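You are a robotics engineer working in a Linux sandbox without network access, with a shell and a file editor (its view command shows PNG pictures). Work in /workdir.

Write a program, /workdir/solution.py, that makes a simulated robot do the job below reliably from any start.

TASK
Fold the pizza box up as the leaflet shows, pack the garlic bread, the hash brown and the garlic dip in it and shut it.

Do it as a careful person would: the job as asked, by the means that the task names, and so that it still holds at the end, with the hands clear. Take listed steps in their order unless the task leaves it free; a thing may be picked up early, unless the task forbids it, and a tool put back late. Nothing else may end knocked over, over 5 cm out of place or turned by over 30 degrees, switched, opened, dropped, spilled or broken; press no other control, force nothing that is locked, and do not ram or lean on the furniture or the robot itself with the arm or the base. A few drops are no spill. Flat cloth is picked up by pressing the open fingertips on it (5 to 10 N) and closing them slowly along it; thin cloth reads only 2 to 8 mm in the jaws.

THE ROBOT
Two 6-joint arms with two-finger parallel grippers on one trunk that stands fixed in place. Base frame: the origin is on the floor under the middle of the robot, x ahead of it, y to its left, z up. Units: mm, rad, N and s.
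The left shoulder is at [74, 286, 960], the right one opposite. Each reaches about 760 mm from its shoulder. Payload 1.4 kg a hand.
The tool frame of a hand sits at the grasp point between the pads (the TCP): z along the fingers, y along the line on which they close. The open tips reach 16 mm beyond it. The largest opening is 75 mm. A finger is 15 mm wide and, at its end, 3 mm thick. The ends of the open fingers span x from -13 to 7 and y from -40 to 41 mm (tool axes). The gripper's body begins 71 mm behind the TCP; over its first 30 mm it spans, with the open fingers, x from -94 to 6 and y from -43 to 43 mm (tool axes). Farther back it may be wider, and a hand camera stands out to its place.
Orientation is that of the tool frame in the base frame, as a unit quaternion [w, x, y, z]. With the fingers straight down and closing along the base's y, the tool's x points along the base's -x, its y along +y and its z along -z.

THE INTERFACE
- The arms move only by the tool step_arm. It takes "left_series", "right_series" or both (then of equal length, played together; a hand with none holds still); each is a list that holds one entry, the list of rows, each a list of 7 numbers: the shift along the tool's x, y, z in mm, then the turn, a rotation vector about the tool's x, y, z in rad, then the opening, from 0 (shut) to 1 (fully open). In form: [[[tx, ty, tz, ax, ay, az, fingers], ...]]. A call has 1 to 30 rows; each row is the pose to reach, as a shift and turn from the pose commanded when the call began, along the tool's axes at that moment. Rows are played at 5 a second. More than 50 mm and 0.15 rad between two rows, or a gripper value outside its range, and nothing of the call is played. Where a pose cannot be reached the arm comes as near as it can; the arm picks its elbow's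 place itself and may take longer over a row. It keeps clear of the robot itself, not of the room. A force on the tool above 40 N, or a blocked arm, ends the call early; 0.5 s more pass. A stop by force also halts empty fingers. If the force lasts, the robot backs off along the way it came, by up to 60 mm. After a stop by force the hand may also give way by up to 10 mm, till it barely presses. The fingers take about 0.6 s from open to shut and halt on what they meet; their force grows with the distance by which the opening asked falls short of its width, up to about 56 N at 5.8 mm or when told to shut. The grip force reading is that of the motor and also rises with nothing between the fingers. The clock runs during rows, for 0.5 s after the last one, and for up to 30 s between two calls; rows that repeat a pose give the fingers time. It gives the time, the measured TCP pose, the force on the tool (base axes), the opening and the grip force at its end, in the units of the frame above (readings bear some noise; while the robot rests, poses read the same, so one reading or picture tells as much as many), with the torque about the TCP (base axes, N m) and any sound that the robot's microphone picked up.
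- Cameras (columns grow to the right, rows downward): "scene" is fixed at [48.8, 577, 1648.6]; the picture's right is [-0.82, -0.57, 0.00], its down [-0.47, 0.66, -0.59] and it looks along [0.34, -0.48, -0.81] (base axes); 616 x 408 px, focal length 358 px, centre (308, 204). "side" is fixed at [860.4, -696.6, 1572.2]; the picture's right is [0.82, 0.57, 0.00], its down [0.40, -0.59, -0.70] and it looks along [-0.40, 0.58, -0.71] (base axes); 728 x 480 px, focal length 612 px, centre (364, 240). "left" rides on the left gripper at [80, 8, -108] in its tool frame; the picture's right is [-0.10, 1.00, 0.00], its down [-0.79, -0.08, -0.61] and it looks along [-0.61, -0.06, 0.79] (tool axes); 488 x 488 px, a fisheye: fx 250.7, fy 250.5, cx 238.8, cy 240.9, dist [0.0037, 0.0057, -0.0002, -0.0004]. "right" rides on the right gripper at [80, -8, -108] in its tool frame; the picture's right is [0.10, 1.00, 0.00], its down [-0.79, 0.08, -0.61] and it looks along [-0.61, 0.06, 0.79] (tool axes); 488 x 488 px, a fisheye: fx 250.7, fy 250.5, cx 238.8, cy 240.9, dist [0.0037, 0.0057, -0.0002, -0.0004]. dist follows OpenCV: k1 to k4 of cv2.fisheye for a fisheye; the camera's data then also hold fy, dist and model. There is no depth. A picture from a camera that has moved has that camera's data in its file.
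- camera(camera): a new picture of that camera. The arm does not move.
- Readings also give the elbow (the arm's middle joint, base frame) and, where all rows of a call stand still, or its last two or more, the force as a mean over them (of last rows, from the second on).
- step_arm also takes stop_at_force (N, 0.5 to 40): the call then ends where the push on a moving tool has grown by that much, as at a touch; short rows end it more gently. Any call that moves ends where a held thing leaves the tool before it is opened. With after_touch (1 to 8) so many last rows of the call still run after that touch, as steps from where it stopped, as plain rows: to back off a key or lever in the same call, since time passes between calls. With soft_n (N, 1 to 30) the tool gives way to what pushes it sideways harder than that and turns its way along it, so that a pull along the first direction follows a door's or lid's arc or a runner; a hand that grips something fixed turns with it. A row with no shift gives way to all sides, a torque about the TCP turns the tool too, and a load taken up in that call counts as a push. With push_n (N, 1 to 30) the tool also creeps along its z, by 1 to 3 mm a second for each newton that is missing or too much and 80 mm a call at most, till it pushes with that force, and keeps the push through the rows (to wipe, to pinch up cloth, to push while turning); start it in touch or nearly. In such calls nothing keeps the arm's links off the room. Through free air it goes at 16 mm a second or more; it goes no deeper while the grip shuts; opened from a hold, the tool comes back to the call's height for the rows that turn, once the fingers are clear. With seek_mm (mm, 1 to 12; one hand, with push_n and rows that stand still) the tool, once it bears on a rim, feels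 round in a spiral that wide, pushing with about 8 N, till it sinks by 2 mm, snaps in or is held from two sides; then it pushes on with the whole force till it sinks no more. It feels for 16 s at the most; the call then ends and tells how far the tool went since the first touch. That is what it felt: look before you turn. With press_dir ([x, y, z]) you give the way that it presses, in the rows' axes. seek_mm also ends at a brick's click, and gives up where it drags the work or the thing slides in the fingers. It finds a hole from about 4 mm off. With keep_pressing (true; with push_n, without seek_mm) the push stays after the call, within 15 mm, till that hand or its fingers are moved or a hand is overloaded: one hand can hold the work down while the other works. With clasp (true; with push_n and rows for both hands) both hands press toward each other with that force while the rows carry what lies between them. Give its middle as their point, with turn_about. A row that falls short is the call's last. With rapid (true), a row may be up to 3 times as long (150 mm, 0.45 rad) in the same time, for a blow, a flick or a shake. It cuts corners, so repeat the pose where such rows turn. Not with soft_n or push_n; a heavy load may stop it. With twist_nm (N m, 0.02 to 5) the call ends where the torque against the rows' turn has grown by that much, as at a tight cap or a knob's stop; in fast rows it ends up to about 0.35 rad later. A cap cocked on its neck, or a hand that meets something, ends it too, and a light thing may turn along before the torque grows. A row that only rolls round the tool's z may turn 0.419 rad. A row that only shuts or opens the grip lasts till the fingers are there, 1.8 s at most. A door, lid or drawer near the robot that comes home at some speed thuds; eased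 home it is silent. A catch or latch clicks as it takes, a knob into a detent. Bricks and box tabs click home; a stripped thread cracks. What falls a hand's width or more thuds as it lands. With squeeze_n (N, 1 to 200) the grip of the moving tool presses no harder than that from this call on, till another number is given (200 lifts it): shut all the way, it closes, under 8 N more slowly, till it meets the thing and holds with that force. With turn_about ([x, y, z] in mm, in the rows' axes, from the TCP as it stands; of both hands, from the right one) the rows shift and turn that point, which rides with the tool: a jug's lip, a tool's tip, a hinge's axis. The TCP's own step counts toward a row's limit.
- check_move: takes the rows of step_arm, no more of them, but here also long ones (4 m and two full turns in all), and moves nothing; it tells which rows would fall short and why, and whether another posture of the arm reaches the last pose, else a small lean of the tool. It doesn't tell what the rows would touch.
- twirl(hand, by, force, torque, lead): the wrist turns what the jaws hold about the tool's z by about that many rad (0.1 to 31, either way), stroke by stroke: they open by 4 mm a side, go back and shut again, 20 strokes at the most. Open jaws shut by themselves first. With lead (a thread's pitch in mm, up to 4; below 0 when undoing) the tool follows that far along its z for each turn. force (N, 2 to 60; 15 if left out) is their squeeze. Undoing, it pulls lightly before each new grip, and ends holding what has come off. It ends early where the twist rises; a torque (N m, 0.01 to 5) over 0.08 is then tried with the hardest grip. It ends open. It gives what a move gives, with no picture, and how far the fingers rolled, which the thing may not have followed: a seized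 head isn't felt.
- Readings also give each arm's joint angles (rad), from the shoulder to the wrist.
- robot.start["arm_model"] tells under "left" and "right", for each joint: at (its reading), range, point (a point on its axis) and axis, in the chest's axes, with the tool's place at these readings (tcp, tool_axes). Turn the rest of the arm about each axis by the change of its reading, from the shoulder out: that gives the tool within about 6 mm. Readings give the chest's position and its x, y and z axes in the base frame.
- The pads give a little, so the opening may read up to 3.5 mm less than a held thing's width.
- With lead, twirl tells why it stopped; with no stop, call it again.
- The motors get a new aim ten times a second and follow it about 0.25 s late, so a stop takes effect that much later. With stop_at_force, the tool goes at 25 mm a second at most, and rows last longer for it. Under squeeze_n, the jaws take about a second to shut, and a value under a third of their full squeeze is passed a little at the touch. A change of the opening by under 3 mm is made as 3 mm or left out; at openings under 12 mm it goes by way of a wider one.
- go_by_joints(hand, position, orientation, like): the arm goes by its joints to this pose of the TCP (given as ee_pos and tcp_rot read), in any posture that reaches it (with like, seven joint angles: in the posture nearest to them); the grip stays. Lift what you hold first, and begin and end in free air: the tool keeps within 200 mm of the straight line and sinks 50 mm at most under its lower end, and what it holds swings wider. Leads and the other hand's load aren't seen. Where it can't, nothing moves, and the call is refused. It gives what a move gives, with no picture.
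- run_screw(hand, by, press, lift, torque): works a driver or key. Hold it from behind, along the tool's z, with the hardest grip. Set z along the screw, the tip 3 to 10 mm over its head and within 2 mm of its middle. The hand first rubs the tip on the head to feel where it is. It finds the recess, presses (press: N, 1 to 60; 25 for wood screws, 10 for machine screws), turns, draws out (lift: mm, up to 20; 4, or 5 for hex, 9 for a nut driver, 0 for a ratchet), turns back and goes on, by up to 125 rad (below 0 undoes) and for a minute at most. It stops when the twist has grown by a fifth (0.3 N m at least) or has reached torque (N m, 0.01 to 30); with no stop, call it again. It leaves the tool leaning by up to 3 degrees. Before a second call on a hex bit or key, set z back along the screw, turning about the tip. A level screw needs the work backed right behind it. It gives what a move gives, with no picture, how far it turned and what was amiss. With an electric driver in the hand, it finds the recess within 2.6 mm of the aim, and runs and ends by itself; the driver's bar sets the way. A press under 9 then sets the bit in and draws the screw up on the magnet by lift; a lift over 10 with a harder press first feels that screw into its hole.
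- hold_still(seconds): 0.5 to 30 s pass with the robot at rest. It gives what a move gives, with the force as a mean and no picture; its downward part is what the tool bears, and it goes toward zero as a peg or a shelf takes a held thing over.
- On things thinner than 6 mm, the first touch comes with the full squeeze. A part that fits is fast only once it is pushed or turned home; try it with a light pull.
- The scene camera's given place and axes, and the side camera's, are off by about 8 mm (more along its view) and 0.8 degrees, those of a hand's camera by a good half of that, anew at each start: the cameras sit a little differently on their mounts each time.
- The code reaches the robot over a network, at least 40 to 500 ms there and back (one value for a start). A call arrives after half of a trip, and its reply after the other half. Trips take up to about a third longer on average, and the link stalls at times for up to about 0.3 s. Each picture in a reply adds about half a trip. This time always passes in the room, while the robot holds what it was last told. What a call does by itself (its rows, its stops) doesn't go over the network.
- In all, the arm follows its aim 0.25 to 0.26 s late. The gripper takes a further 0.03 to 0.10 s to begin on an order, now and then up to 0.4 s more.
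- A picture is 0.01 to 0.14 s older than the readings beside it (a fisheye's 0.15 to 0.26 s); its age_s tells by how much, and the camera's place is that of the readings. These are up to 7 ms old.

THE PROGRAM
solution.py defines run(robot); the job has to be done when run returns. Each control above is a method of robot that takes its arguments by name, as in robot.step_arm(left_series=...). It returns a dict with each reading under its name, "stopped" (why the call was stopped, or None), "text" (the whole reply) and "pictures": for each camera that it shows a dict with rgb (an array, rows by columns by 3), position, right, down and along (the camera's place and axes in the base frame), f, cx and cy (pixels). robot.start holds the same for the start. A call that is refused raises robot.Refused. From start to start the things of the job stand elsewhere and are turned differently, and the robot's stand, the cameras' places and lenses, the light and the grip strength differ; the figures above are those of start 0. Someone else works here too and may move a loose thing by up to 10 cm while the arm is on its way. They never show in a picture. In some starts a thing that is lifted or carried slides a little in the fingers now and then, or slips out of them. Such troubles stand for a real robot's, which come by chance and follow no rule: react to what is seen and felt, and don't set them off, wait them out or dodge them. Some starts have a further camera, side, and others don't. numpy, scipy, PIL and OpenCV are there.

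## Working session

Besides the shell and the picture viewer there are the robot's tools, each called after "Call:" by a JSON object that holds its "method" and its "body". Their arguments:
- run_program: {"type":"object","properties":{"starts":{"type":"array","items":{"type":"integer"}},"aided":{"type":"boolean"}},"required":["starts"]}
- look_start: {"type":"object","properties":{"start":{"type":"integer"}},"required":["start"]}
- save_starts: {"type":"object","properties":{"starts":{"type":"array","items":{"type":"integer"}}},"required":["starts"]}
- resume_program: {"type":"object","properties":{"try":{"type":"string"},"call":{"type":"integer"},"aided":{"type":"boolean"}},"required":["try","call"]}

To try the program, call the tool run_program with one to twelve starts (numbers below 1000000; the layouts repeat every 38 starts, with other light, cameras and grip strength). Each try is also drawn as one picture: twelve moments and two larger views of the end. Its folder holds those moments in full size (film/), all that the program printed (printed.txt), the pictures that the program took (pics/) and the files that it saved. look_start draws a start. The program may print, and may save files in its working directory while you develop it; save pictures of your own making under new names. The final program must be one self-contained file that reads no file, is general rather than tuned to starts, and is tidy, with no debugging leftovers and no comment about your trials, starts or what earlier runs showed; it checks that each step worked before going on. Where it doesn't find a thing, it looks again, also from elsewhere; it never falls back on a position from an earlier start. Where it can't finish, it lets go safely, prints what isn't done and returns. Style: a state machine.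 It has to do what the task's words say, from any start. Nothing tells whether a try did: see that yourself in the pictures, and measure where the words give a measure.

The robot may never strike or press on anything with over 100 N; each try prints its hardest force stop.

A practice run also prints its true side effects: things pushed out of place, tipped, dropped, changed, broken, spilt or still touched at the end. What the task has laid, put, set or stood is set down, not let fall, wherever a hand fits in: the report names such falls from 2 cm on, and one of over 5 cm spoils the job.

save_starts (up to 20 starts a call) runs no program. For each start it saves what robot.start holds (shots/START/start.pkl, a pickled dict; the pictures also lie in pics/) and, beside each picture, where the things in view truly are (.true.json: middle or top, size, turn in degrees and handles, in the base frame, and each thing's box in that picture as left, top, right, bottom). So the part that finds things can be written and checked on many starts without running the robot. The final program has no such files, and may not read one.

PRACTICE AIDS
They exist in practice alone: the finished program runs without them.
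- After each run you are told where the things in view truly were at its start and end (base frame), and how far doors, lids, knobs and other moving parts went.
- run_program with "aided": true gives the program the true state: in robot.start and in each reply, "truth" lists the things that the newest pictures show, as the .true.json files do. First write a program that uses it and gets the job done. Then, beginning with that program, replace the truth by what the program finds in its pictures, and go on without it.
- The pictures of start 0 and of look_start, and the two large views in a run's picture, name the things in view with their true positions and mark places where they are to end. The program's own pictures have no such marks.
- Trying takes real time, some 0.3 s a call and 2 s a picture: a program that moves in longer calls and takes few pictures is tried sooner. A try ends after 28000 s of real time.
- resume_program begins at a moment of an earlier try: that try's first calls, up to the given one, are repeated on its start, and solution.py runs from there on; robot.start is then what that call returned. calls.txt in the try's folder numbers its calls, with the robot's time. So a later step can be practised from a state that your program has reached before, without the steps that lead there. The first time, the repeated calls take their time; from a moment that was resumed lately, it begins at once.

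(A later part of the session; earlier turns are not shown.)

```bash
cd /workdir; cat src/h_moves.py; cat dev/x_common.py; cat dev/e20.py
```

```text
# --------------------------------------------------------------------------
# Ways of bending a crease with one hand
# --------------------------------------------------------------------------

KEEPS, KEEPS_HELD, SETTING_TIME = 0.5, 0.59, 4.0        # the share of a bend that stays, and after so many s
JAW = 1 / (2 * finger_offset(1.0))                      # the opening read, for each mm between the pads
WIDEST = OPEN / JAW
FULL_PRESS = 27.0                                       # N; well under the force at which the arm stops


class Jaws:
    """A hand set across a crease: one fingertip, the anchor, stands on the flat card inside of it."""

    def __init__(self, box, name, along, flip):
        panel = PANELS[name]
        self.axis = box[:3, :3] @ panel.axis
        self.out = np.cross(Z, self.axis)
        self.axes = tool_axes(-Z, flip * self.axis)
        self.inner = -np.sign(self.axes[:, 1] @ self.out)
        self.corner = apply(box, panel.crease.mean(0)) + along * self.axis + CARD / 2 * Z

    def stop(self, roll, inset, between, lift=0.0, press=0.0, shove=0.0, **more):
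        """Rolled inward round the anchor by `roll` degrees, with `between` mm from pad to pad."""
        tip = TIP + self.inner * between / 2 * Y
        return Stop(at_tip(self.corner - inset * self.out + lift * Z, turn(self.axis, roll) @ self.axes, tip),
                    push=-press * Z - shove * self.out, tip=tip, **more)


class Stroke:
    """The anchor holds the card down, the other pad takes the panel's free edge, and the hand rolls.

    All hangs on friction, so the press is kept right step by step, and the squeeze is eased as the hand
    leans.  A steep panel slides up the pad and ends pinched by its faces.
    """

    def __init__(self, body, hand, jaws, length, angle):
        self.body, self.hand, self.jaws, self.angle = body, hand, jaws, angle
        span = length * cosd(angle) + CARD / 2 * sind(angle)
        self.inset = self.farthest = min(25.0, WIDEST - 6 - span)
        self.between = self.inset + span - 1
        self.flat = angle < 4.5
        self.order, self.press, self.shove = -3.5 if self.flat else -1.5 if angle < 12 else 0.0, 17.0, 0.0
        self.wanted = FULL_PRESS if angle < 18 else 22.0
        self.roll = 0.0

    def stop(self, **more):
        return self.jaws.stop(self.order, self.inset, self.between, 0, self.press, self.shove, **more)

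    def anchor_inset(self):
        anchor = apply(self.body.tool(self.hand), self.body.tips(self.hand)[int(self.jaws.inner > 0)])
        return (self.jaws.corner - anchor) @ self.jaws.out

    def go(self, stops, **options):
        """Moves, then feels how far the hand has rolled, where the anchor is, and how hard it presses."""
        body, hand = self.body, self.hand
        body.trace(hand, stops, **options)
        self.roll = math.degrees(math.asin(body.tool(hand)[:3, 2] @ self.jaws.out))
        self.between = body.width(hand) / JAW
        self.inset = np.clip(self.anchor_inset(), 0, self.farthest)
        self.press += 0.7 * np.clip(self.wanted - body.load(hand)[2], -12, 7)

    def gripping(self):
        return self.body.reply[self.hand + '_gripper_force'] > 2 and self.body.width(self.hand) > 1

    def take(self):
        """The pad is laid to the edge while the fingertips still slide; then the anchor is pressed down."""
        stop, order, inset, between = self.jaws.stop, self.order, self.inset, self.between
        wide = between + 7
        self.go([stop(order, inset, wide, 9, opening=wide * JAW), stop(order, inset, wide, 5),
                 stop(order, inset, wide, 0, 2, rows=2), stop(order, inset, between, 0, 2, opening=between * JAW, rows=2),
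                 self.stop(rows=3)], squeeze_n=self.squeeze())
        self.go([self.stop(rows=2), self.stop(opening=0, rows=2)])

    def squeeze(self):
        if self.flat and self.roll < 18:
            return 18
        if self.angle < 18:
            return np.interp(self.roll, [8, 16, 24], [14, 10, 7])
        return np.interp(self.roll, [8, 20], [10, 7])

    def roll_to(self, last):
        """Returns whether the edge is still held."""
        while self.gripping() and self.roll < last - 3 and self.order < last + 12:
            if self.roll > 0 and self.angle < 18:
                shoved = self.body.load(self.hand)[:3] @ self.jaws.out
                self.shove += np.clip(0.7 * (np.interp(self.roll, [15, 25], [7, 3]) - shoved), -3, 3)
            step = 5 if self.flat and self.roll < 18 else 8 if self.roll < 20 and self.angle < 18 else 15
            self.order += min(step, last - self.roll)
            self.go([self.stop()], squeeze_n=self.squeeze())
        return self.gripping()

    def pinch(self, last):
        """Returns whether the panel has come to lie between the pads."""
        self.order, self.inset, self.between = 0.0, 2, CARD
        self.go([self.stop(rows=9)], squeeze_n=32)
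        if not 1 < self.between < 8:
            return False
        self.order, self.wanted, self.press = last + 3, 12, self.press - 10
        self.go([self.stop()])
        self.order += np.clip(last - self.roll, -8, 8)
        return True

    def hold(self):
        self.go([self.stop(rows=2), self.stop(rows=round(5 * SETTING_TIME) - 5)])

    def release(self):
        stop, roll, inset = self.jaws.stop, self.roll, self.anchor_inset()
        wide = min(WIDEST, self.between + 45)
        self.body.trace(self.hand, [stop(roll, inset, wide, 2, 4, opening=wide * JAW, rows=2),
                                    stop(0.7 * roll, inset + 5, WIDEST, 9, opening=OPEN),
                                    stop(0, inset + 15, WIDEST, 12), stop(0, inset + 15, WIDEST, 72)])


def pinch_tool(box, folds, name, spot, inward, flip):
    """The tool pose with the fingertips on both faces of a panel, at its flat `spot`, pointing `inward`."""
    inward = unit([*inward, 0])
    flat = at_tip([*spot, CARD / 2], tool_axes(inward, flip * np.cross(Z, inward)))
    return box @ panel_poses(folds)[name] @ flat


def backed(tool, distance):
    return tool @ pose([0, 0, -distance])


def raised(tool, height):
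    return pose([0, 0, height]) @ tool
def cloud(b,without=()): return np.vstack([TRUNK,box_cloud(b.belief.box(),b.belief.folds,without)])
def travel(b,h,goal,opening=OPEN):
    now=b.tool(h); C=cloud(b); ch=b.chains[h]
    for top in np.arange(max(now[2,3],goal[2,3]),1100,30):
        a,c=raised(now,top-now[2,3]),raised(goal,top-goal[2,3]); way=ch.sweep(a,c)
        if min(clearance(way(s),opening,C) for s in np.linspace(0.05,.95,12))>10: break
    else: raise Failed('no way')
    b.trace(h,[Stop(a)]*int(top>now[2,3]+3)+[Stop(c,opening,swing=True),Stop(goal)])
def rate(b,h,tools,widths,C):
    s=b.chains[h].slack(np.array(tools)).min()
    return min(s*100,min(clearance(t,w,C) for t,w in zip(tools,np.broadcast_to(widths,len(tools)))))
def sync(b,spy,h='left'):
    b.belief.folds.update(spy.folds()); t=spy.truth['pizza box']; b.belief.reset('box',[*t['centre'][:2],t['yaw']],np.diag([9,9,1.])); F=dev_look(b,h,say=False)
    t=spy.truth['pizza box']; e=b.belief.part('box')-[*t['centre'][:2],t['yaw']]
    if abs(e).max()>3: print('(boxerr',e,')',end='')
    if abs(e).max()>5: b.belief.reset('box',[*t['centre'][:2],t['yaw']],np.diag([1,1,.2]))
def ratchet(b,spy,name,length,goal,peak=130,names=None,alongs=(0,-30,30),h='left',offset=0,top=50,tries=6):
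    names=names or [name]; A=lambda:'+'.join('%.0f'%spy.folds()[n] for n in names)
    for k in range(tries):
        ang=sum(spy.folds()[n] for n in names)+offset
        if ang>=goal: break
        C=cloud(b,names); B=b.belief.box()
        def score(c):
            J=Jaws(B,name,*c); T=[J.stop(0,23,75,70).tool,J.stop(0,23,75).tool,J.stop(top+6,2,40).tool,J.stop(peak-85,2,3).tool]
            return rate(b,h,T,[75,75,40,3],C)-abs(c[0])*.05
        if k==0:
            for top in range(top,30,-4):
                c=max([(a,f) for a in alongs for f in(1,-1)],key=score)
                if score(c)>3: break
            else: raise Failed('no room')
            print(name,c,top,'%.0f'%score(c),end=' ')
            travel(b,h,Jaws(B,name,*c).stop(0,23,75,70).tool); sync(b,spy); B=b.belief.box()
        S=Stroke(b,h,Jaws(B,name,*c),length,ang)
        def say(): print('[%s r%.0f w%.0f P%.0f]'%(A(),S.roll,b.width(h),b.load(h)[2]),end='')
        go=S.go
        def loud(*a,**k): go(*a,**k); print('%s/%.0f,%.0f,%.0f'%(A(),S.roll,S.inset,b.load(h)[2]),end=' ')
        try:
            S.take(); S.go=loud
            if ang>44:
                if S.pinch(peak-90): S.hold()
            elif S.roll_to(top-4): S.hold()
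        except Failed as e: print(str(e)[20:50],end='')
        S.release(); sync(b,spy); print('->',A(),spy.show('x'))
def ear(b,spy,name,peak=135,h='left',press=0):
    sg=SIGNS[name[-1]]; way=-1 if 'front' in name else 1; side='side'+name[-1]; now=spy.folds()[name]
    def tool(a,f,B,s=86): return pinch_tool(B,{side:s,name:a},name,(sg*126,way*(EAR_V+36)),(-sg,0),f)
    C=cloud(b,[name,side]); B=b.belief.box()
    def score(c): return rate(b,h,[backed(tool(now,c[0],B),70)]+[tool(a,c[0],B) for a in np.linspace(now,c[1],6)],[40]+[5]*6,C)
    for top in (peak,peak-15,100,85,70):
        c=max([(f,top) for f in(1,-1)],key=score)
        if score(c)>4: break
    print(name,c,'%.0f'%score(c)); f=c[0]; s0=spy.folds()[side]
    travel(b,h,backed(tool(now,f,B,s0),70),45); sync(b,spy); B=b.belief.box()
    b.trace(h,[Stop(tool(now,f,B,s0),pace=25),Stop(tool(now,f,B,s0),0),Stop(tool(now,f,B),push=-press*Z,rows=2)],squeeze_n=25); print(' w %.1f'%b.width(h),spy.show(name,side))
    st=[Stop(tool(a,f,B),push=-press*Z) for a in np.linspace(now,top,1+math.ceil((top-now)/7.8))[1:]]
    b.trace(h,st+st[-1:]*15); print(' bent',spy.show(name,side))
    rest=KEEPS_HELD*top
    b.trace(h,[Stop(tool(a,f,B)) for a in np.linspace(top,rest,1+math.ceil((top-rest)/7.8))[1:]]+[Stop(tool(rest,f,B,s0)),Stop(tool(rest,f,B,s0),35),Stop(backed(tool(rest,f,B,s0),70))])
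    sync(b,spy); print(' rest',spy.show(name,side))
def experiment(b,spy):
    dev_calibrate(b,spy,['left']); spy.mark('cal')
    ratchet(b,spy,'side+',WALL,68,tries=6)
    ratchet(b,spy,'side-',WALL,68,tries=6); spy.mark('sides')
    if min(spy.folds()['side+'],spy.folds()['side-'])<60: return
    ear(b,spy,'front ear+'); spy.mark('e1')
    ear(b,spy,'back ear+',press=4); spy.mark('e2')
```

```bash
cd /workdir; cat src/a_geometry.py src/b_box.py src/f_robot.py src/g_space.py
```

```text
import math

import cv2
import numpy as np
from scipy.linalg import block_diag
from scipy.ndimage import gaussian_filter, map_coordinates, maximum_filter1d
from scipy.optimize import least_squares
from scipy.spatial import ConvexHull
from scipy.spatial.transform import Rotation

X, Y, Z = np.eye(3)
HANDS = ('left', 'right')


# --------------------------------------------------------------------------
# Geometry (mm; poses are 4 x 4 matrices)
# --------------------------------------------------------------------------

def unit(v):
    v = np.asarray(v, float)
    return v / np.linalg.norm(v, axis=-1, keepdims=True)


def sind(degrees):
    return math.sin(math.radians(degrees))


def cosd(degrees):
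    return math.cos(math.radians(degrees))


def rotation(vector):
    return cv2.Rodrigues(np.asarray(vector, float))[0]


def rotation_vector(matrix):
    return Rotation.from_matrix(matrix).as_rotvec()


def turn(axis, degrees):
    return rotation(unit(axis) * math.radians(degrees))


def pose(position=(0, 0, 0), axes=None):
    result = np.eye(4)
    result[:3, 3] = position
    if axes is not None:
        result[:3, :3] = axes
    return result


def inverse(t):
    return pose(-t[:3, :3].T @ t[:3, 3], t[:3, :3].T)


def apply(t, points):
    return np.asarray(points, float) @ t[:3, :3].T + t[:3, 3]


def about(point, matrix):
    """The pose that turns space by `matrix` round `point`."""
    point = np.asarray(point, float)
    return pose(point - matrix @ point, matrix)


def tool_axes(along, camera_side):
    """Tool axes with the fingers pointing `along` and x (the camera) toward `camera_side`."""
    z = unit(along)
    x = unit(np.asarray(camera_side, float) - z * (z @ camera_side))
    return np.column_stack([x, np.cross(z, x), z])


def blend(a, b, share):
    """The pose that lies `share` of the way from a to b."""
    swing = rotation(rotation_vector(a[:3, :3].T @ b[:3, :3]) * share)
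    return pose(a[:3, 3] + share * (b[:3, 3] - a[:3, 3]), a[:3, :3] @ swing)


def gap(a, b):
    """Distance (mm) and angle (rad) between two poses."""
    return (np.linalg.norm(a[:3, 3] - b[:3, 3]),
            np.linalg.norm(rotation_vector(a[:3, :3].T @ b[:3, :3])))


def heading(t):
    return math.degrees(math.atan2(t[1, 0], t[0, 0]))


# --------------------------------------------------------------------------
# The box.  Its frame has the origin under the middle of the floor, u across
# the blank, v toward the lid and z up.  "-" and "+" name the sign of u.
# --------------------------------------------------------------------------

CARD = 3.0
SIDE_U, SIDE_EDGE_U, EAR_V = 101.5, 149.7, 103.2
FRONT_V, TOP_V, INNER_V, INNER_EDGE_V = -106.5, -154.5, -161.2, -207.0
BACK_V, LID_V, FLAP_V, FLAP_EDGE_V = 106.9, 154.7, 358.2, 398.5
WING_U, WING_EDGE_U = 97.2, 137.5
WALL = SIDE_EDGE_U - SIDE_U
SIGNS = {'-': -1, '+': 1}


class Panel:
    """One stiff piece of the blank: its parent, the crease to it, and its cut edges."""

    def __init__(self, parent, crease, cuts):
        self.parent = parent
        self.cuts = [np.array(cut, float) for cut in cuts]
        corners = np.vstack(self.cuts + ([crease] if crease else [])).astype(np.float32)
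        self.hull = cv2.convexHull(corners)[:, 0].astype(float)
        self.middle = self.hull.mean(0)
        along = np.roll(self.hull, -1, 0) - self.hull
        self.normals = unit(np.column_stack([along[:, 1], -along[:, 0]]))
        self.offsets = (self.normals * self.hull).sum(1)
        self.crease = None
        if crease:
            self.crease = np.array([[*end, CARD / 2] for end in crease])
            self.axis = unit(self.crease[1] - self.crease[0])
            if np.cross(self.axis, np.r_[self.middle, 0] - self.crease[0])[2] < 0:
                self.axis = -self.axis


def mirrored(points, sign):
    return [(sign * u, v) for u, v in points]


def both(points):
    return [mirrored(points, -1), mirrored(points, 1)]


def across(half, v):
    return [(-half, v), (half, v)]


def blank_panels():
    corners = [(SIDE_U, FRONT_V), (SIDE_U, -EAR_V)], [(SIDE_U, EAR_V), (SIDE_U, BACK_V)]
    tab = [(98.5, INNER_V), (96, INNER_EDGE_V), (74, INNER_EDGE_V), (72.5, -210.2),
           (40.5, -210.2), (39, INNER_EDGE_V), (0, INNER_EDGE_V)]
    panels = {
        'floor': Panel(None, None, both(corners[0]) + both(corners[1])),
        'front': Panel('floor', across(SIDE_U, FRONT_V), both([(103, FRONT_V), (103, TOP_V)])),
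        'top': Panel('front', across(98.5, TOP_V), both([(98.5, TOP_V), (98.5, INNER_V)])),
        'inner': Panel('top', across(98.5, INNER_V), both(tab)),
        'back': Panel('floor', across(SIDE_U, BACK_V), both([(103, BACK_V), (103, LID_V)])),
        'lid': Panel('back', across(WING_U, LID_V),
                     both([(WING_U, LID_V), (WING_U, 161)]) + both([(WING_U, 352), (WING_U, FLAP_V)])),
        'flap': Panel('lid', across(93, FLAP_V), both([(93, FLAP_V), (81.5, FLAP_EDGE_V), (0, FLAP_EDGE_V)])),
    }
    wing = [(WING_U, 161), (108, 165), (118, 173), (127, 185), (WING_EDGE_U, 205),
            (WING_EDGE_U, 337), (WING_U, 352)]
    for end, sign in SIGNS.items():
        panels['side' + end] = Panel('floor', mirrored([(SIDE_U, -EAR_V), (SIDE_U, EAR_V)], sign),
                                     [mirrored([(SIDE_EDGE_U, -EAR_V), (SIDE_EDGE_U, EAR_V)], sign)])
        for name, way, tip in (('front ear', -1, 162.7), ('back ear', 1, 158.3)):
            ear = [(105, way * EAR_V), (105, way * tip), (138.5, way * tip),
                   (148, way * (tip - 17)), (148, way * EAR_V)]
            panels[name + end] = Panel('side' + end, mirrored([ear[0], ear[-1]], sign), [mirrored(ear, sign)])
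        panels['wing' + end] = Panel('lid', mirrored([wing[0], wing[-1]], sign), [mirrored(wing, sign)])
    return panels


PANELS = blank_panels()
SLOTS = both([(38, -97.8), (75, -97.8), (75, -102.2), (38, -102.2), (38, -97.8)])


def panel_poses(folds):
    """For each panel, the pose that takes its flat place to its folded place."""
    poses = {}
    for name, panel in PANELS.items():
        if panel.parent is None:
            poses[name] = np.eye(4)
        else:
            poses[name] = poses[panel.parent] @ about(panel.crease[0], turn(panel.axis, folds.get(name, 0)))
    return poses


def first_hits(poses, eye, targets):
    """Where the lines from the eye to the targets meet each panel (0 eye, 1 target, inf never)."""
    hits = np.full((len(PANELS), len(targets)), np.inf)
    for row, (name, panel) in enumerate(PANELS.items()):
        back = inverse(poses[name])
        start = apply(back, eye)
        way = apply(back, targets) - start
        with np.errstate(divide='ignore', invalid='ignore'):
            for face in (0, CARD):
                share = (face - start[2]) / way[:, 2]
                spot = start[:2] + share[:, None] * way[:, :2]
                inside = (share > 0) & (spot @ panel.normals.T <= panel.offsets).all(1)
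                hits[row] = np.where(inside, np.minimum(share, hits[row]), hits[row])
    return hits


def line_marks(spacing=7.0):
    """Points along all cut edges and creases: panel, is-crease, place, direction, outward normal."""
    marks = []

    def add(name, a, b, is_crease, inside, outward=1):
        length = np.linalg.norm(b - a)
        along = (b - a) / length
        normal = np.array([along[1], -along[0]])
        normal *= outward * np.sign(normal @ (a - inside))
        count = int((length - 3) / spacing + 0.4)
        for k in range(count):
            place = a + along * (1.5 + (length - 3) * (k + 0.5) / count)
            marks.append((list(PANELS).index(name), is_crease, [*place, CARD / 2], [*along, 0], [*normal, 0]))

    for name, panel in PANELS.items():
        for cut in panel.cuts:
            for a, b in zip(cut, cut[1:]):
                add(name, a, b, False, panel.middle)
        if panel.crease is not None:
            add(name, panel.crease[0, :2], panel.crease[1, :2], True, panel.middle)
    return [np.array(column) for column in zip(*marks)]


MARK_PANEL, MARK_CREASE, MARK_PLACE, MARK_ALONG, MARK_OUT = line_marks()


# --------------------------------------------------------------------------
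# Moving and looking
# --------------------------------------------------------------------------

class Failed(Exception):
    """A step did not work."""


def at_tip(point, axes, tip=TIP):
    """The tool pose with these axes whose fingertip is at the point."""
    return pose(np.asarray(point, float) - axes @ tip, axes)


class Stop:
    """A true tool pose on a hand's way.

    The joints are soft, so the command leads by as much as makes the point `tip` exert the force `push`.
    The way there takes `rows` rows or more, of `pace` mm at most; it is straight, or a `swing` of the joints.
    """

    def __init__(self, tool, opening=None, push=(0, 0, 0), tip=TIP, rows=1, pace=46, swing=False):
        self.tool, self.opening, self.push, self.tip = tool, opening, np.asarray(push, float), tip
        self.rows, self.pace, self.swing = rows, pace, swing


def read_pose(reply, hand):
    w, x, y, z = reply[hand + '_tcp_rot']
    return pose(reply[hand + '_ee_pos'], Rotation.from_quat([x, y, z, w]).as_matrix())


class Body:
    """The robot, moved in true places by way of the belief."""

    def __init__(self, robot):
        self.robot, self.reply = robot, robot.start
        start = robot.start
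        self.chains = {hand: Chain(start['arm_model'][hand], np.array(start['chest position'])) for hand in HANDS}
        self.belief = Belief(self.chains)
        self.commands = {hand: read_pose(start, hand) for hand in HANDS}
        self.openings = {hand: start[hand + '_gripper_width'] for hand in HANDS}
        self.mounts = {hand: inverse(self.commands[hand]) @ Picture(start['pictures'][hand]).eye for hand in HANDS}

    def angles(self, hand):
        return np.array(self.reply[hand + '_joint angles'])[JOINTS]

    def width(self, hand):
        return self.reply[hand + '_gripper_width']

    def load(self, hand):
        return np.r_[self.reply[hand + '_force'], self.reply[hand + '_moment']]

    def tool(self, hand):
        return self.belief.truly(hand, self.angles(hand), self.load(hand)) @ read_pose(self.reply, hand)

    def tips(self, hand):
        """The two fingertips in the tool's frame."""
        return TIP + np.outer([-1, 1], Y) * finger_offset(self.width(hand))

    def touched(self, hand, heights):
        """Takes over that a fingertip rests on something; `heights` tells what lies under each."""
        above = apply(self.tool(hand), self.tips(hand))[:, 2] - heights
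        k = above.argmin()
        if abs(above[k]) > 5:
            raise Failed(f'the {hand} hand does not rest where it should')
        self.belief.touched(hand, self.angles(hand), self.load(hand),
                            apply(read_pose(self.reply, hand), self.tips(hand)[k]), heights[k])
        return above

    def play(self, hand, commands, openings, **options):
        """Sends commanded poses, one a row."""
        for first in range(0, len(commands), 30):
            part = slice(first, first + 30)
            steps = [inverse(self.commands[hand]) @ command for command in commands[part]]
            rows = [[*step[:3, 3].tolist(), *rotation_vector(step[:3, :3]).tolist(), float(np.clip(width / OPEN, 0, 1))]
                    for step, width in zip(steps, openings[part])]
            self.reply = self.robot.step_arm(**{hand + '_series': [rows]}, **options)
            self.commands[hand], self.openings[hand] = commands[part][-1], openings[part][-1]
            short = [line for line in self.reply['text'].split('\n') if 'out of reach' in line or 'would meet' in line]
            if self.reply['stopped'] or short:
                self.commands[hand] = read_pose(self.reply, hand)
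                raise Failed(f'the {hand} arm stopped: {self.reply["stopped"] or short[0]}')

    def trace(self, hand, stops, **options):
        """Goes from one Stop to the next."""
        chain, commands, openings = self.chains[hand], [self.commands[hand]], [self.openings[hand]]
        for stop in stops:
            load = np.r_[stop.push, np.cross(stop.tool[:3, :3] @ stop.tip, stop.push) / 1000]
            start, goal = commands[-1], self.belief.order(hand, stop.tool, load)
            way = chain.sweep(start, goal) if stop.swing else lambda share: blend(start, goal, share)
            fine = [way(share) for share in np.linspace(0, 1, 7)]
            longest = (np.array([gap(a, b) for a, b in zip(fine, fine[1:])]) / [stop.pace, 0.14]).max()
            count = max(stop.rows, math.ceil(6 * longest))
            commands += [way((k + 1) / count) for k in range(count)]
            openings += [openings[-1] if stop.opening is None else stop.opening] * count
        self.play(hand, commands[1:], openings[1:], **options)

    def picture(self, camera):
        picture = Picture(self.robot.camera(camera=camera)['pictures'][camera])
        if camera in HANDS:
            picture.angles = self.angles(camera)
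        return picture

    def cover_hand(self, hand, picture):
        back = inverse(remounted(self.mounts[hand], self.belief.part(hand)))
        picture.hide([apply(back, hull) for hull in hand_hulls(self.width(hand))[:6]])


# --------------------------------------------------------------------------
# Room for the hands.  Whatever stands above the table is a cloud of points.
# --------------------------------------------------------------------------

def lattice(xs, ys, zs):
    return np.stack(np.meshgrid(xs, ys, zs), -1).reshape(-1, 3).astype(float)


def post(x, y, radius, low, high):
    return np.array([(x + radius * cosd(a), y + radius * sind(a), z)
                     for a in range(0, 360, 30) for z in np.arange(low, high + 1, 20)])


TRUNK = np.vstack([lattice([172], np.arange(-425, 426, 12), [790, 825, 862]),
                   lattice(np.arange(60, 172, 20), np.arange(-425, 426, 25), [862]),
                   post(60, 300, 48, 860, 1000), post(60, -300, 48, 860, 1000)])


def panel_points(panel, spacing):
    ring = np.vstack([np.linspace(a, b, 1 + math.ceil(np.linalg.norm(b - a) / 5))[:-1]
                      for a, b in zip(panel.hull, np.roll(panel.hull, -1, 0))])
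    low, high = panel.hull.min(0), panel.hull.max(0)
    inner = lattice(np.arange(low[0], high[0], spacing), np.arange(low[1], high[1], spacing), [0])[:, :2]
    inner = inner[(inner @ panel.normals.T < panel.offsets - 2).all(1)]
    return np.c_[np.vstack([ring, inner]), np.full(len(ring) + len(inner), CARD / 2)]


PANEL_POINTS = {name: panel_points(panel, 14) for name, panel in PANELS.items()}


def box_cloud(box, folds, without=()):
    poses = panel_poses(folds)
    cloud = np.vstack([apply(box @ poses[name], PANEL_POINTS[name]) for name in PANELS if name not in without])
    return cloud[cloud[:, 2] > TABLE + CARD]


WRIST_HULL = post(-44, 0, 46, -285, -165)
FINGER_PLANES = [ConvexHull(hull).equations for hull in hand_hulls(0)[2:4]]
BODY_PLANES = [ConvexHull(hull).equations for hull in hand_hulls(0)[4:] + [WRIST_HULL]]
BODY_CORNERS = np.vstack(hand_hulls(0)[4:] + [WRIST_HULL])


def clearance(tool, width, cloud):
    """How far (mm, up to 40) a hand stays from the cloud, and its body from the table."""
    points = apply(inverse(tool), cloud)
    points = points[(np.abs(points - [0, 0, -135]) < [140, 105, 190]).all(1)]
    room = min(40.0, apply(tool, BODY_CORNERS)[:, 2].min() - TABLE - CARD)
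    if len(points):
        folded = np.c_[points[:, 0], np.abs(points[:, 1]) - finger_offset(width), points[:, 2]]
        for planes, spots in [(p, folded) for p in FINGER_PLANES] + [(p, points) for p in BODY_PLANES]:
            room = min(room, (spots @ planes[:, :3].T + planes[:, 3]).max(1).min())
    return room
```

```bash
cd /workdir; cat src/c_vision.py src/e_belief.py; cat dev/rig.py
```

```text
# --------------------------------------------------------------------------
# Pictures
# --------------------------------------------------------------------------

class Picture:
    """A picture with its lens; `eye` is the camera's pose (x right, y down, z along)."""

    def __init__(self, data):
        self.rgb = np.asarray(data['rgb'], np.float32)
        axes = np.column_stack([data['right'], data['down'], data['along']])
        self.eye = pose(data['position'], Rotation.from_matrix(axes).as_matrix())
        self.focal = np.array([data['f'], data.get('fy', data['f'])])
        self.centre = np.array([data['cx'], data['cy']])
        self.dist = data['dist'] if data.get('model') == 'fisheye' else None
        smooth = gaussian_filter(self.rgb, (0.6, 0.6, 0))
        red, blue = smooth[..., 0], smooth[..., 2]
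        self.warmth = (red - blue) / (red + blue + 25)
        self.light = np.log(smooth.mean(2) + 12)
        self.usable = np.zeros(self.light.shape, np.uint8)
        self.usable[4:-4, 4:-4] = 1
        if self.dist is not None:
            rows, columns = np.indices(self.usable.shape)
            self.usable[np.hypot(columns - self.centre[0], rows - self.centre[1]) > 1.06 * self.focal[0]] = 0

    def project(self, points):
        """Pixels of points given in the camera's frame."""
        side, depth = points[..., :2], points[..., 2:]
        if self.dist is None:
            return self.centre + self.focal * side / np.maximum(depth, 1e-3)
        radius = np.linalg.norm(side, axis=-1, keepdims=True) + 1e-9
        angle = np.minimum(np.arctan2(radius, depth), 1.7)
        bent = angle * (1 + sum(k * angle ** (2 * i + 2) for i, k in enumerate(self.dist)))
        return self.centre + self.focal * side * bent / radius

    def rays(self, pixels):
        """Unit directions, in the camera's frame, of pixels."""
        side = (np.asarray(pixels, float) - self.centre) / self.focal
        bent = np.linalg.norm(side, axis=-1, keepdims=True) + 1e-9
        if self.dist is None:
            angle = np.arctan(bent)
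        else:
            angle = bent
            for _ in range(5):
                angle = bent / (1 + sum(k * angle ** (2 * i + 2) for i, k in enumerate(self.dist)))
        return np.concatenate([side / bent * np.sin(angle), np.cos(angle)], -1)

    @staticmethod
    def read(layer, pixels, order=1):
        return map_coordinates(layer, [pixels[..., 1], pixels[..., 0]], order=order, mode='nearest')

    def sees(self, pixels):
        return self.read(self.usable, pixels, 0) > 0

    def hide(self, hulls):
        """Marks convex bodies, given in the camera's frame, as covering the picture."""
        cover = np.zeros_like(self.usable)
        for hull in hulls:
            share = np.linspace(0, 1, 5)[:, None, None, None]
            lines = self.project(hull[:, None] * share + hull[None] * (1 - share)).reshape(-1, 2)
            cv2.fillConvexPoly(cover, cv2.convexHull(np.clip(lines, -2000, 2000).astype(np.int32)), 1)
        self.usable[cv2.dilate(cover, np.ones((11, 11), np.uint8)) > 0] = 0


OUTLINE, OVERLAP, SCORE = 0, 1, 2
LINE_WEIGHTS = np.array([1.0, 0.5, 0.4])


def mark_places(poses, chosen, lifts):
    frames = np.array([poses[name] for name in PANELS])[MARK_PANEL[chosen]]
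    places = MARK_PLACE[chosen] + lifts[:, None] * Z
    return np.einsum('nij,nj->ni', frames[:, :3, :3], places) + frames[:, :3, 3], frames[:, :3, :3]


class Lines:
    """The box's lines as a picture should show them, from the camera pose `eye` in the box's frame.

    An OUTLINE has card on its inner side only, an OVERLAP on both, a SCORE is an unfolded crease.
    """

    def __init__(self, picture, eye, folds, panels=None):
        poses = panel_poses(folds)
        every = np.arange(len(MARK_PANEL))
        middle, axes = mark_places(poses, every, np.zeros(len(every)))
        along = np.einsum('nij,nj->ni', axes, MARK_ALONG)
        out = np.einsum('nij,nj->ni', axes, MARK_OUT)
        sight = middle - eye[:3, 3]
        aside = unit(np.cross(along, sight))
        aside *= np.sign((aside * out).sum(1))[:, None]
        facing = -np.sign((axes[:, :, 2] * sight).sum(1))
        fold = np.array([abs(folds.get(name, 0)) for name in PANELS])[MARK_PANEL]
        score = MARK_CREASE & (fold < 20)
        lifts = CARD / 2 * np.where(score, facing, np.sign((axes[:, :, 2] * aside).sum(1)))
        places = middle + lifts[:, None] * axes[:, :, 2]
        distance = np.linalg.norm(sight, axis=1)
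        hidden = first_hits(poses, eye[:3, 3], places - 1.0 * out).min(0) < 1 - 9 / distance
        backed = np.isfinite(first_hits(poses, eye[:3, 3], places + 2.0 * aside).min(0))
        narrow = np.isfinite(first_hits(poses, eye[:3, 3], places + 5.0 * aside).min(0))
        kinds = np.where(score, SCORE, np.where(backed, OVERLAP, OUTLINE))
        into = inverse(eye)
        pixels = picture.project(apply(into, places))
        tangents = picture.project(apply(into, places + along)) - pixels
        normals = unit(tangents)[:, ::-1] * [1, -1]
        outward = picture.project(apply(into, places + aside)) - pixels
        normals *= np.sign((normals * outward).sum(1))[:, None]
        keep = (~hidden & picture.sees(pixels) & (np.linalg.norm(tangents, axis=1) > 0.15)
                & (np.abs((axes[:, :, 2] * unit(sight)).sum(1)) > 0.06) & (score | (backed == narrow)))
        if panels is not None:
            keep &= np.isin(MARK_PANEL, [list(PANELS).index(name) for name in panels])
        self.chosen, self.lifts, self.kinds = every[keep], lifts[keep], kinds[keep]
        self.places, self.pixels, self.normals = places[keep], pixels[keep], normals[keep]

    def evidence(self, picture, reach):
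        """How much each line shows (0 to 1) when moved along its normal, and those shifts in pixels."""
        shifts = np.arange(-reach - 3, reach + 3.01, 0.5)
        tangents = self.normals[:, ::-1] * [1, -1]
        grid = (self.pixels[:, None, None] + shifts[None, :, None, None] * self.normals[:, None, None]
                + np.array([-2., 0, 2])[None, None, :, None] * tangents[:, None, None])
        warmth = picture.read(picture.warmth, grid).mean(2)
        light = picture.read(picture.light, grid).mean(2)
        outline = (warmth[:, 3:-9] - warmth[:, 9:-3]) / 0.10
        overlap = np.abs(light[:, 4:-8] - light[:, 8:-4]) / 0.12
        score = (np.minimum(light[:, :-12], light[:, 12:]) - light[:, 6:-6]) / 0.04
        on_card = np.minimum(warmth[:, :-12], warmth[:, 12:]) > picture.card_warmth - 0.08
        by_card = warmth[:, :-12] > picture.card_warmth - 0.08
        kinds = self.kinds[:, None]
        value = np.where(kinds == OUTLINE, outline * by_card, np.where(kinds == OVERLAP, overlap, score) * on_card)
        value = np.maximum(value, 0) * picture.sees(grid[:, 6:-6, 1])
        return value / (1 + value), shifts[6:-6]

    def match(self, picture, reach):
        """How far along its normal each line is found, and its weight (0 if it is not)."""
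        value, shifts = self.evidence(picture, reach)
        best = (value * (1 - 0.35 * (shifts / reach) ** 2)).argmax(1).clip(1, len(shifts) - 2)
        rows = np.arange(len(best))
        sharp = value / (1 - value)
        before, peak, after = (sharp[rows, best + k] for k in (-1, 0, 1))
        fine = 0.25 * (after - before) / np.maximum(2 * peak - before - after, 1e-6)
        found = (peak > 0.45) & (peak >= np.maximum(before, after))
        return shifts[best] + fine.clip(-0.5, 0.5), found * LINE_WEIGHTS[self.kinds]


def card_warmth(picture, eye, folds):
    """The card's colour in this picture, from where the box should lie."""
    poses = panel_poses(folds)
    spots = np.vstack([apply(poses[name], np.c_[0.8 * panel.hull + 0.2 * panel.middle, np.zeros(len(panel.hull))])
                       for name, panel in PANELS.items()] +
                      [[(u, v, CARD) for u in range(-80, 81, 20) for v in range(-80, 81, 20)]])
    pixels = picture.project(apply(inverse(eye), spots))
    pixels = pixels[picture.sees(pixels)]
    return np.percentile(picture.read(picture.warmth, pixels), 70) if len(pixels) else 0.2


def shifted(eye, change, pivot):
    """The pose moved by three shifts (mm) and three turns (degrees) round the pivot."""
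    return pose(change[:3]) @ about(pivot, rotation(np.radians(change[3:6]))) @ eye


def shift_between(eye, moved, pivot):
    move = moved @ inverse(eye)
    return np.r_[apply(move, pivot) - pivot, np.degrees(rotation_vector(move[:3, :3]))]


class Fit:
    """The camera's pose in the box's frame, and the `loose` folds, fitted to a picture.

    `spread` is the covariance of the guess, as `shifted` round the camera counts it.
    `loose` maps each fold that may change to its own spread in degrees.
    """

    def __init__(self, picture, eye, spread, folds, loose, panels=None):
        self.picture, self.guess, self.given, self.names = picture, eye, folds, list(loose)
        prior = block_diag(spread, np.diag(np.square(list(loose.values()))))[:6 + len(loose), :6 + len(loose)]
        self.change, self.covariance = np.zeros(len(prior)), prior
        self.count, self.share = 0, 0.0
        for reach in (None, 5, 3, 2):
            lines = Lines(picture, *self.state(self.change), panels)
            if len(lines.pixels) < 8:
                break
            now = self.offsets(lines, self.change)
            slopes = np.array([(self.offsets(lines, self.change + 0.01 * e) - now) / 0.01
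                               for e in np.eye(len(prior))]).T
            if reach is None:
                self.change = self.search(lines, slopes, prior)
            else:
                self.refine(lines, slopes, prior, reach)
        self.eye, self.folds = self.state(self.change)
        self.doubts = dict(zip(self.names, np.sqrt(np.diag(self.covariance))[6:]))

    def state(self, change):
        folds = dict(self.given)
        for name, delta in zip(self.names, change[6:]):
            folds[name] = folds.get(name, 0) + delta
        return shifted(self.guess, change, self.guess[:3, 3]), folds

    def offsets(self, lines, change):
        eye, folds = self.state(change)
        places = mark_places(panel_poses(folds), lines.chosen, lines.lifts)[0]
        return ((self.picture.project(apply(inverse(eye), places)) - lines.pixels) * lines.normals).sum(1)

    def search(self, lines, slopes, prior):
        """Tries many changes, ever closer round those that lay most lines on the picture's."""
        root = np.linalg.cholesky(prior)
        slopes = slopes @ root
        reach = min(math.ceil(3 * np.percentile(np.linalg.norm(slopes, axis=1), 80)), 60)
        if reach <= 4:
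            return self.change
        value, shifts = lines.evidence(self.picture, reach)
        value = np.maximum(value - 0.15, 0) * LINE_WEIGHTS[lines.kinds][:, None] ** 2
        value[:, [0, -1]] = 0
        chance = np.random.default_rng(0)
        tries = chance.normal(size=(6000, len(prior))) * 1.2
        for blur in reach / np.array([7, 9, 12, 16, 24, 40]):
            wide = gaussian_filter(maximum_filter1d(value, 1 + 2 * round(blur), axis=1), (0, blur + 1))
            index = np.rint((tries @ slopes.T - shifts[0]) * 2).astype(int).clip(0, len(shifts) - 1)
            total = wide[np.arange(len(wide)), index].sum(1) - 0.15 * (tries ** 2).sum(1)
            best = tries[np.argsort(-total)[:60]]
            mixed = best[chance.integers(60, size=(3, 2500))]
            tries = np.vstack([best, mixed[0] + chance.uniform(0.1, 0.7, (2500, 1)) * (mixed[1] - mixed[2])])
        return root @ best[0]

    def refine(self, lines, slopes, prior, reach):
        found, weight = lines.match(self.picture, reach)
        stiffness, step = np.linalg.inv(prior), np.zeros(len(prior))
        for width in (reach, reach / 2, reach / 3, reach / 4, reach / 4):
            trust = weight / (1 + ((slopes @ step - found) / max(width, 0.6)) ** 2) ** 2
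            information = slopes.T @ (slopes * trust[:, None]) + stiffness
            step = np.linalg.solve(information, slopes.T @ (trust * found) - stiffness @ self.change)
        self.change = self.change + step
        self.covariance = np.linalg.inv(information)
        good = (weight > 0) & (np.abs(slopes @ step - found) < 1.0)
        outline = lines.kinds == OUTLINE
        self.count, self.share = int(good.sum()), float(good[outline].sum() / max(outline.sum(), 1))


# --------------------------------------------------------------------------
# What is known: the box's place and folds, and the errors of arms and cameras
# --------------------------------------------------------------------------

TABLE = 740.0
NO_LOAD = np.zeros(6)


class Belief:
    """A Kalman filter.  The table's top is the reference; all else is measured against the box on it."""

    ARM = [8, 8, 8, 1, 1, 1.5, 1, 1, 2.5, 2.5, 2.5]        # the foot's shift and tilt, the joints' offsets
    MOUNT = [5, 5, 5, 0.3, 0.3, 0.3]
    FIXED = [10, 10, 14, 0.8, 0.8, 0.8]
    SPREADS = {'box': [0, 0, 0], 'left arm': ARM, 'right arm': ARM, 'left': MOUNT, 'right': MOUNT,
               'scene': FIXED, 'side': FIXED}
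    NOISE = np.diag(np.square([0.6, 0.6, 0.6, 0.12, 0.12, 0.12]))

    def __init__(self, chains):
        self.chains = chains
        ends = np.cumsum([len(spread) for spread in self.SPREADS.values()])
        self.parts = {name: slice(end - len(spread), end) for (name, spread), end in zip(self.SPREADS.items(), ends)}
        self.state = np.zeros(ends[-1])
        self.covariance = np.diag(np.concatenate(list(self.SPREADS.values())) ** 2)
        self.folds = dict.fromkeys(list(PANELS)[1:], 0.0)

    def part(self, name, state=None):
        return (self.state if state is None else state)[self.parts[name]]

    def reset(self, name, values, covariance):
        part = self.parts[name]
        self.state[part] = values
        self.covariance[part, :] = self.covariance[:, part] = 0
        self.covariance[part, part] = covariance

    def loosen(self, name, spread):
        part = self.parts[name]
        self.covariance[part, part] += np.diag(np.square(spread, dtype=float))

    def box(self, state=None):
        x, y, yaw = self.part('box', state)
        return pose([x, y, TABLE], turn(Z, yaw))

    def foot(self, hand, state=None):
        errors = self.part(hand + ' arm', state)
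        return shifted(np.eye(4), np.r_[errors[:5], 0], self.chains[hand].points[0])

    def joint_errors(self, hand, angles, load, state=None):
        sag = GEAR_GIVE * sum(self.chains[hand].torques(angles, load))
        return np.radians(self.part(hand + ' arm', state)[5:]) + sag

    def truly(self, hand, angles, load=NO_LOAD, state=None):
        """The pose that takes what is read at these joint angles to where it truly is."""
        chain = self.chains[hand]
        bent = chain.forward(angles + self.joint_errors(hand, angles, load, state))
        return self.foot(hand, state) @ bent @ inverse(chain.forward(angles))

    def order(self, hand, tool, push=NO_LOAD):
        """The pose to command, so that the tool is truly at `tool` while it exerts the load `push`."""
        chain = self.chains[hand]
        angles = chain.solve([inverse(self.foot(hand)) @ tool])[0]
        give = chain.torques(angles, push)[1] / MOTOR_STIFFNESS
        return chain.forward(angles - self.joint_errors(hand, angles, -push) + give)

    def eye(self, camera, picture, angles=None, state=None):
        """Where the camera was, in the box's frame."""
        eye = remounted(picture.eye, self.part(camera, state))
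        if camera in HANDS:
            eye = self.truly(camera, angles, state=state) @ eye
        return inverse(self.box(state)) @ eye

    def slopes(self, measure, names):
        slopes = np.zeros((len(measure(self.state)), len(self.state)))
        for name in names:
            for k in range(self.parts[name].start, self.parts[name].stop):
                slopes[:, k] = (measure(self.state + 0.01 * np.eye(len(self.state))[k]) - measure(self.state)) / 0.01
        return slopes

    def fit(self, camera, picture, angles, loose, panels=None):
        """Fits the box to a picture; `accept` then takes the result over."""
        eye = self.eye(camera, picture, angles)
        slopes = self.slopes(lambda state: shift_between(eye, self.eye(camera, picture, angles, state), eye[:3, 3]),
                             ['box', camera] + [camera + ' arm'] * (camera in HANDS))
        spread = slopes @ self.covariance @ slopes.T + self.NOISE
        picture.card_warmth = card_warmth(picture, eye, self.folds)
        fit = Fit(picture, eye, spread, self.folds, loose, panels)
        fit.gain = self.covariance @ slopes.T @ np.linalg.inv(spread)
        fit.learnt = spread - fit.covariance[:6, :6]
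        fit.surprise = math.sqrt(fit.change[:6] @ np.linalg.solve(spread, fit.change[:6]))
        return fit

    def accept(self, fit):
        self.state += fit.gain @ fit.change[:6]
        self.covariance -= fit.gain @ fit.learnt @ fit.gain.T
        self.covariance = (self.covariance + self.covariance.T) / 2
        self.folds = fit.folds

    def touched(self, hand, angles, load, place, height):
        """Takes over that the point of the hand that is read to be at `place` is truly at this height."""
        def measure(state):
            return apply(self.truly(hand, angles, load, state), place)[2:]
        self.loosen(hand + ' arm', [0, 0, 0.4] + [0] * 8)
        slopes = self.slopes(measure, [hand + ' arm'])
        gain = self.covariance @ slopes.T / (slopes @ self.covariance @ slopes.T + 0.2 ** 2)
        self.state += gain @ (height - measure(self.state))
        self.covariance -= gain @ slopes @ self.covariance


# ---------------- dev rig ----------------
import pickle,os,time
np.set_printoptions(suppress=True,precision=1,linewidth=200)
TN={'left side':'side-','right side':'side+','left front ear':'front ear-','right front ear':'front ear+','left back ear':'back ear-','right back ear':'back ear+','front wall':'front','wall top':'top','inner wall':'inner','back wall':'back','lid':'lid','lid flap':'flap','left lid wing':'wing-','right lid wing':'wing+'}
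class Spy:
    """wraps the robot: logs calls, keeps the truth"""
    def __init__(s,robot):
        s.r=robot; s.start=robot.start; s.Refused=robot.Refused; s.log=[]; s.truth={}; s.note(robot.start); s.n=0; s.body=None; s.snaps={}; s.marks={}
    def snap(s):
        d={k:v for k,v in vars(s.body).items() if k not in('robot','belief','chains','reply')}
        return pickle.dumps(dict(body=d,belief={k:v for k,v in vars(s.body.belief).items() if k!='chains'},reply={k:v for k,v in s.body.reply.items() if k not in('pictures','truth')},truth=s.truth,model=s.model))
    def mark(s,name): s.snaps[s.n]=s.snap(); s.marks[name]=s.n; print(f'== {name} @{s.n} t={s.body.reply["t"]:.0f}')
    def note(s,r):
        for t in r.get('truth') or []: s.truth[t['name']]=t
    def __getattr__(s,name):
        def call(**kw):
            r=getattr(s.r,name)(**kw); s.note(r); s.n+=1
            e=dict(n=s.n,name=name,kw=kw,reply={k:v for k,v in r.items() if k not in('pictures','truth')},true=dict(s.truth))
            if s.body is not None and name=='camera':
                b=s.body; e.update(state=b.belief.state.copy(),cov=b.belief.covariance.astype(np.float32),folds=dict(b.belief.folds),last={k:v for k,v in b.reply.items() if k not in('pictures','truth')})
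            if s.body is not None: e['cmd']=dict(s.body.commands)
            for l in r['text'].split('\n'):
                if any(w in l for w in('click','thud','crack','heard')): print('SOUND',l[:100])
            s.log.append(e); return r
        return call
    def folds(s): return {v:s.truth['pizza box '+k]['now'] for k,v in TN.items() if 'pizza box '+k in s.truth}
    def show(s,*names):
        t=s.truth.get('pizza box',{}); return ' '.join(f'{k}={v:.0f}' for k,v in s.folds().items() if (k in names if names else abs(v)>=1))+" box %.0f %.0f %.0f %s"%(*t.get('centre',[0,0])[:2],t.get('yaw',0),t.get('tilt') or '')
    def save(s): s.snaps[s.n]=s.snap(); pickle.dump(dict(log=s.log,snaps=s.snaps,marks=s.marks,model=s.model),open('log.pkl','wb'))
def dev_look(b,h,loose={},say=True):
    p=b.picture(h); b.cover_hand(h,p); F=b.belief.fit(h,p,p.angles,loose)
    if F.share>0.4: b.belief.accept(F)
    if say or F.share<=0.4: print(' look',h,F.count,'%.2f %.1f'%(F.share,F.surprise),F.change[:3],{k:round(F.folds[k]) for k in loose})
    return F
def dev_calibrate(b,spy,hands=HANDS):
    t=spy.truth['pizza box']; b.belief.reset('box',[*t['centre'][:2],t['yaw']],np.diag([9,9,1.])); B=b.belief.box()
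    park={'left':pose([250,480,960],tool_axes(-Z,-X)),'right':pose([250,-480,960],tool_axes(-Z,-X))}
    b.park=park
    for h in hands:
        foot=b.chains[h].points[0]
        for k,(p,roll,tilt,lean) in enumerate((((30,0,130),0,15,0),((0,-60,110),70,10,15),((0,60,110),-70,10,-15),((90,0,90),0,30,0))):
            p=apply(B,p); out=unit((p-foot)*[1,1,0]); R=tool_axes(turn(np.cross(out,Z),tilt)@turn(out,lean)@-Z,turn(Z,roll)@-out)
            if b.chains[h].slack([at_tip(p,R)])[0]<0.02: print('skip',h,k); continue
            b.trace(h,[Stop(at_tip(p,R),swing=True),Stop(at_tip(p,R))])
            if k==0:
                r=fit_mount(b.picture(h),b.mounts[h]); b.belief.reset(h,*r)
            dev_look(b,h,say=False)
    print('box',b.belief.part('box'),spy.show())
def run(robot):
    spy=Spy(robot)
    if 'RESUME' in globals():
        import base64,zlib
        d=pickle.loads(zlib.decompress(base64.b64decode(RESUME[1]))); spy.n=RESUME[0]; spy.truth={**d['truth'],**spy.truth}; spy.model=d['model']
        b=Body.__new__(Body); vars(b).update(d['body']); b.robot=spy; b.reply=d['reply']
        b.chains={h:Chain(spy.model[h],np.array([0,0,960.])) for h in HANDS}; b.belief=Belief(b.chains); vars(b.belief).update(d['belief'])
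    else: b=Body(spy); spy.model=robot.start['arm_model']
    spy.body=b
    try: experiment(b,spy)
    except Failed as e: print('FAILED',e)
    finally: spy.save()
```

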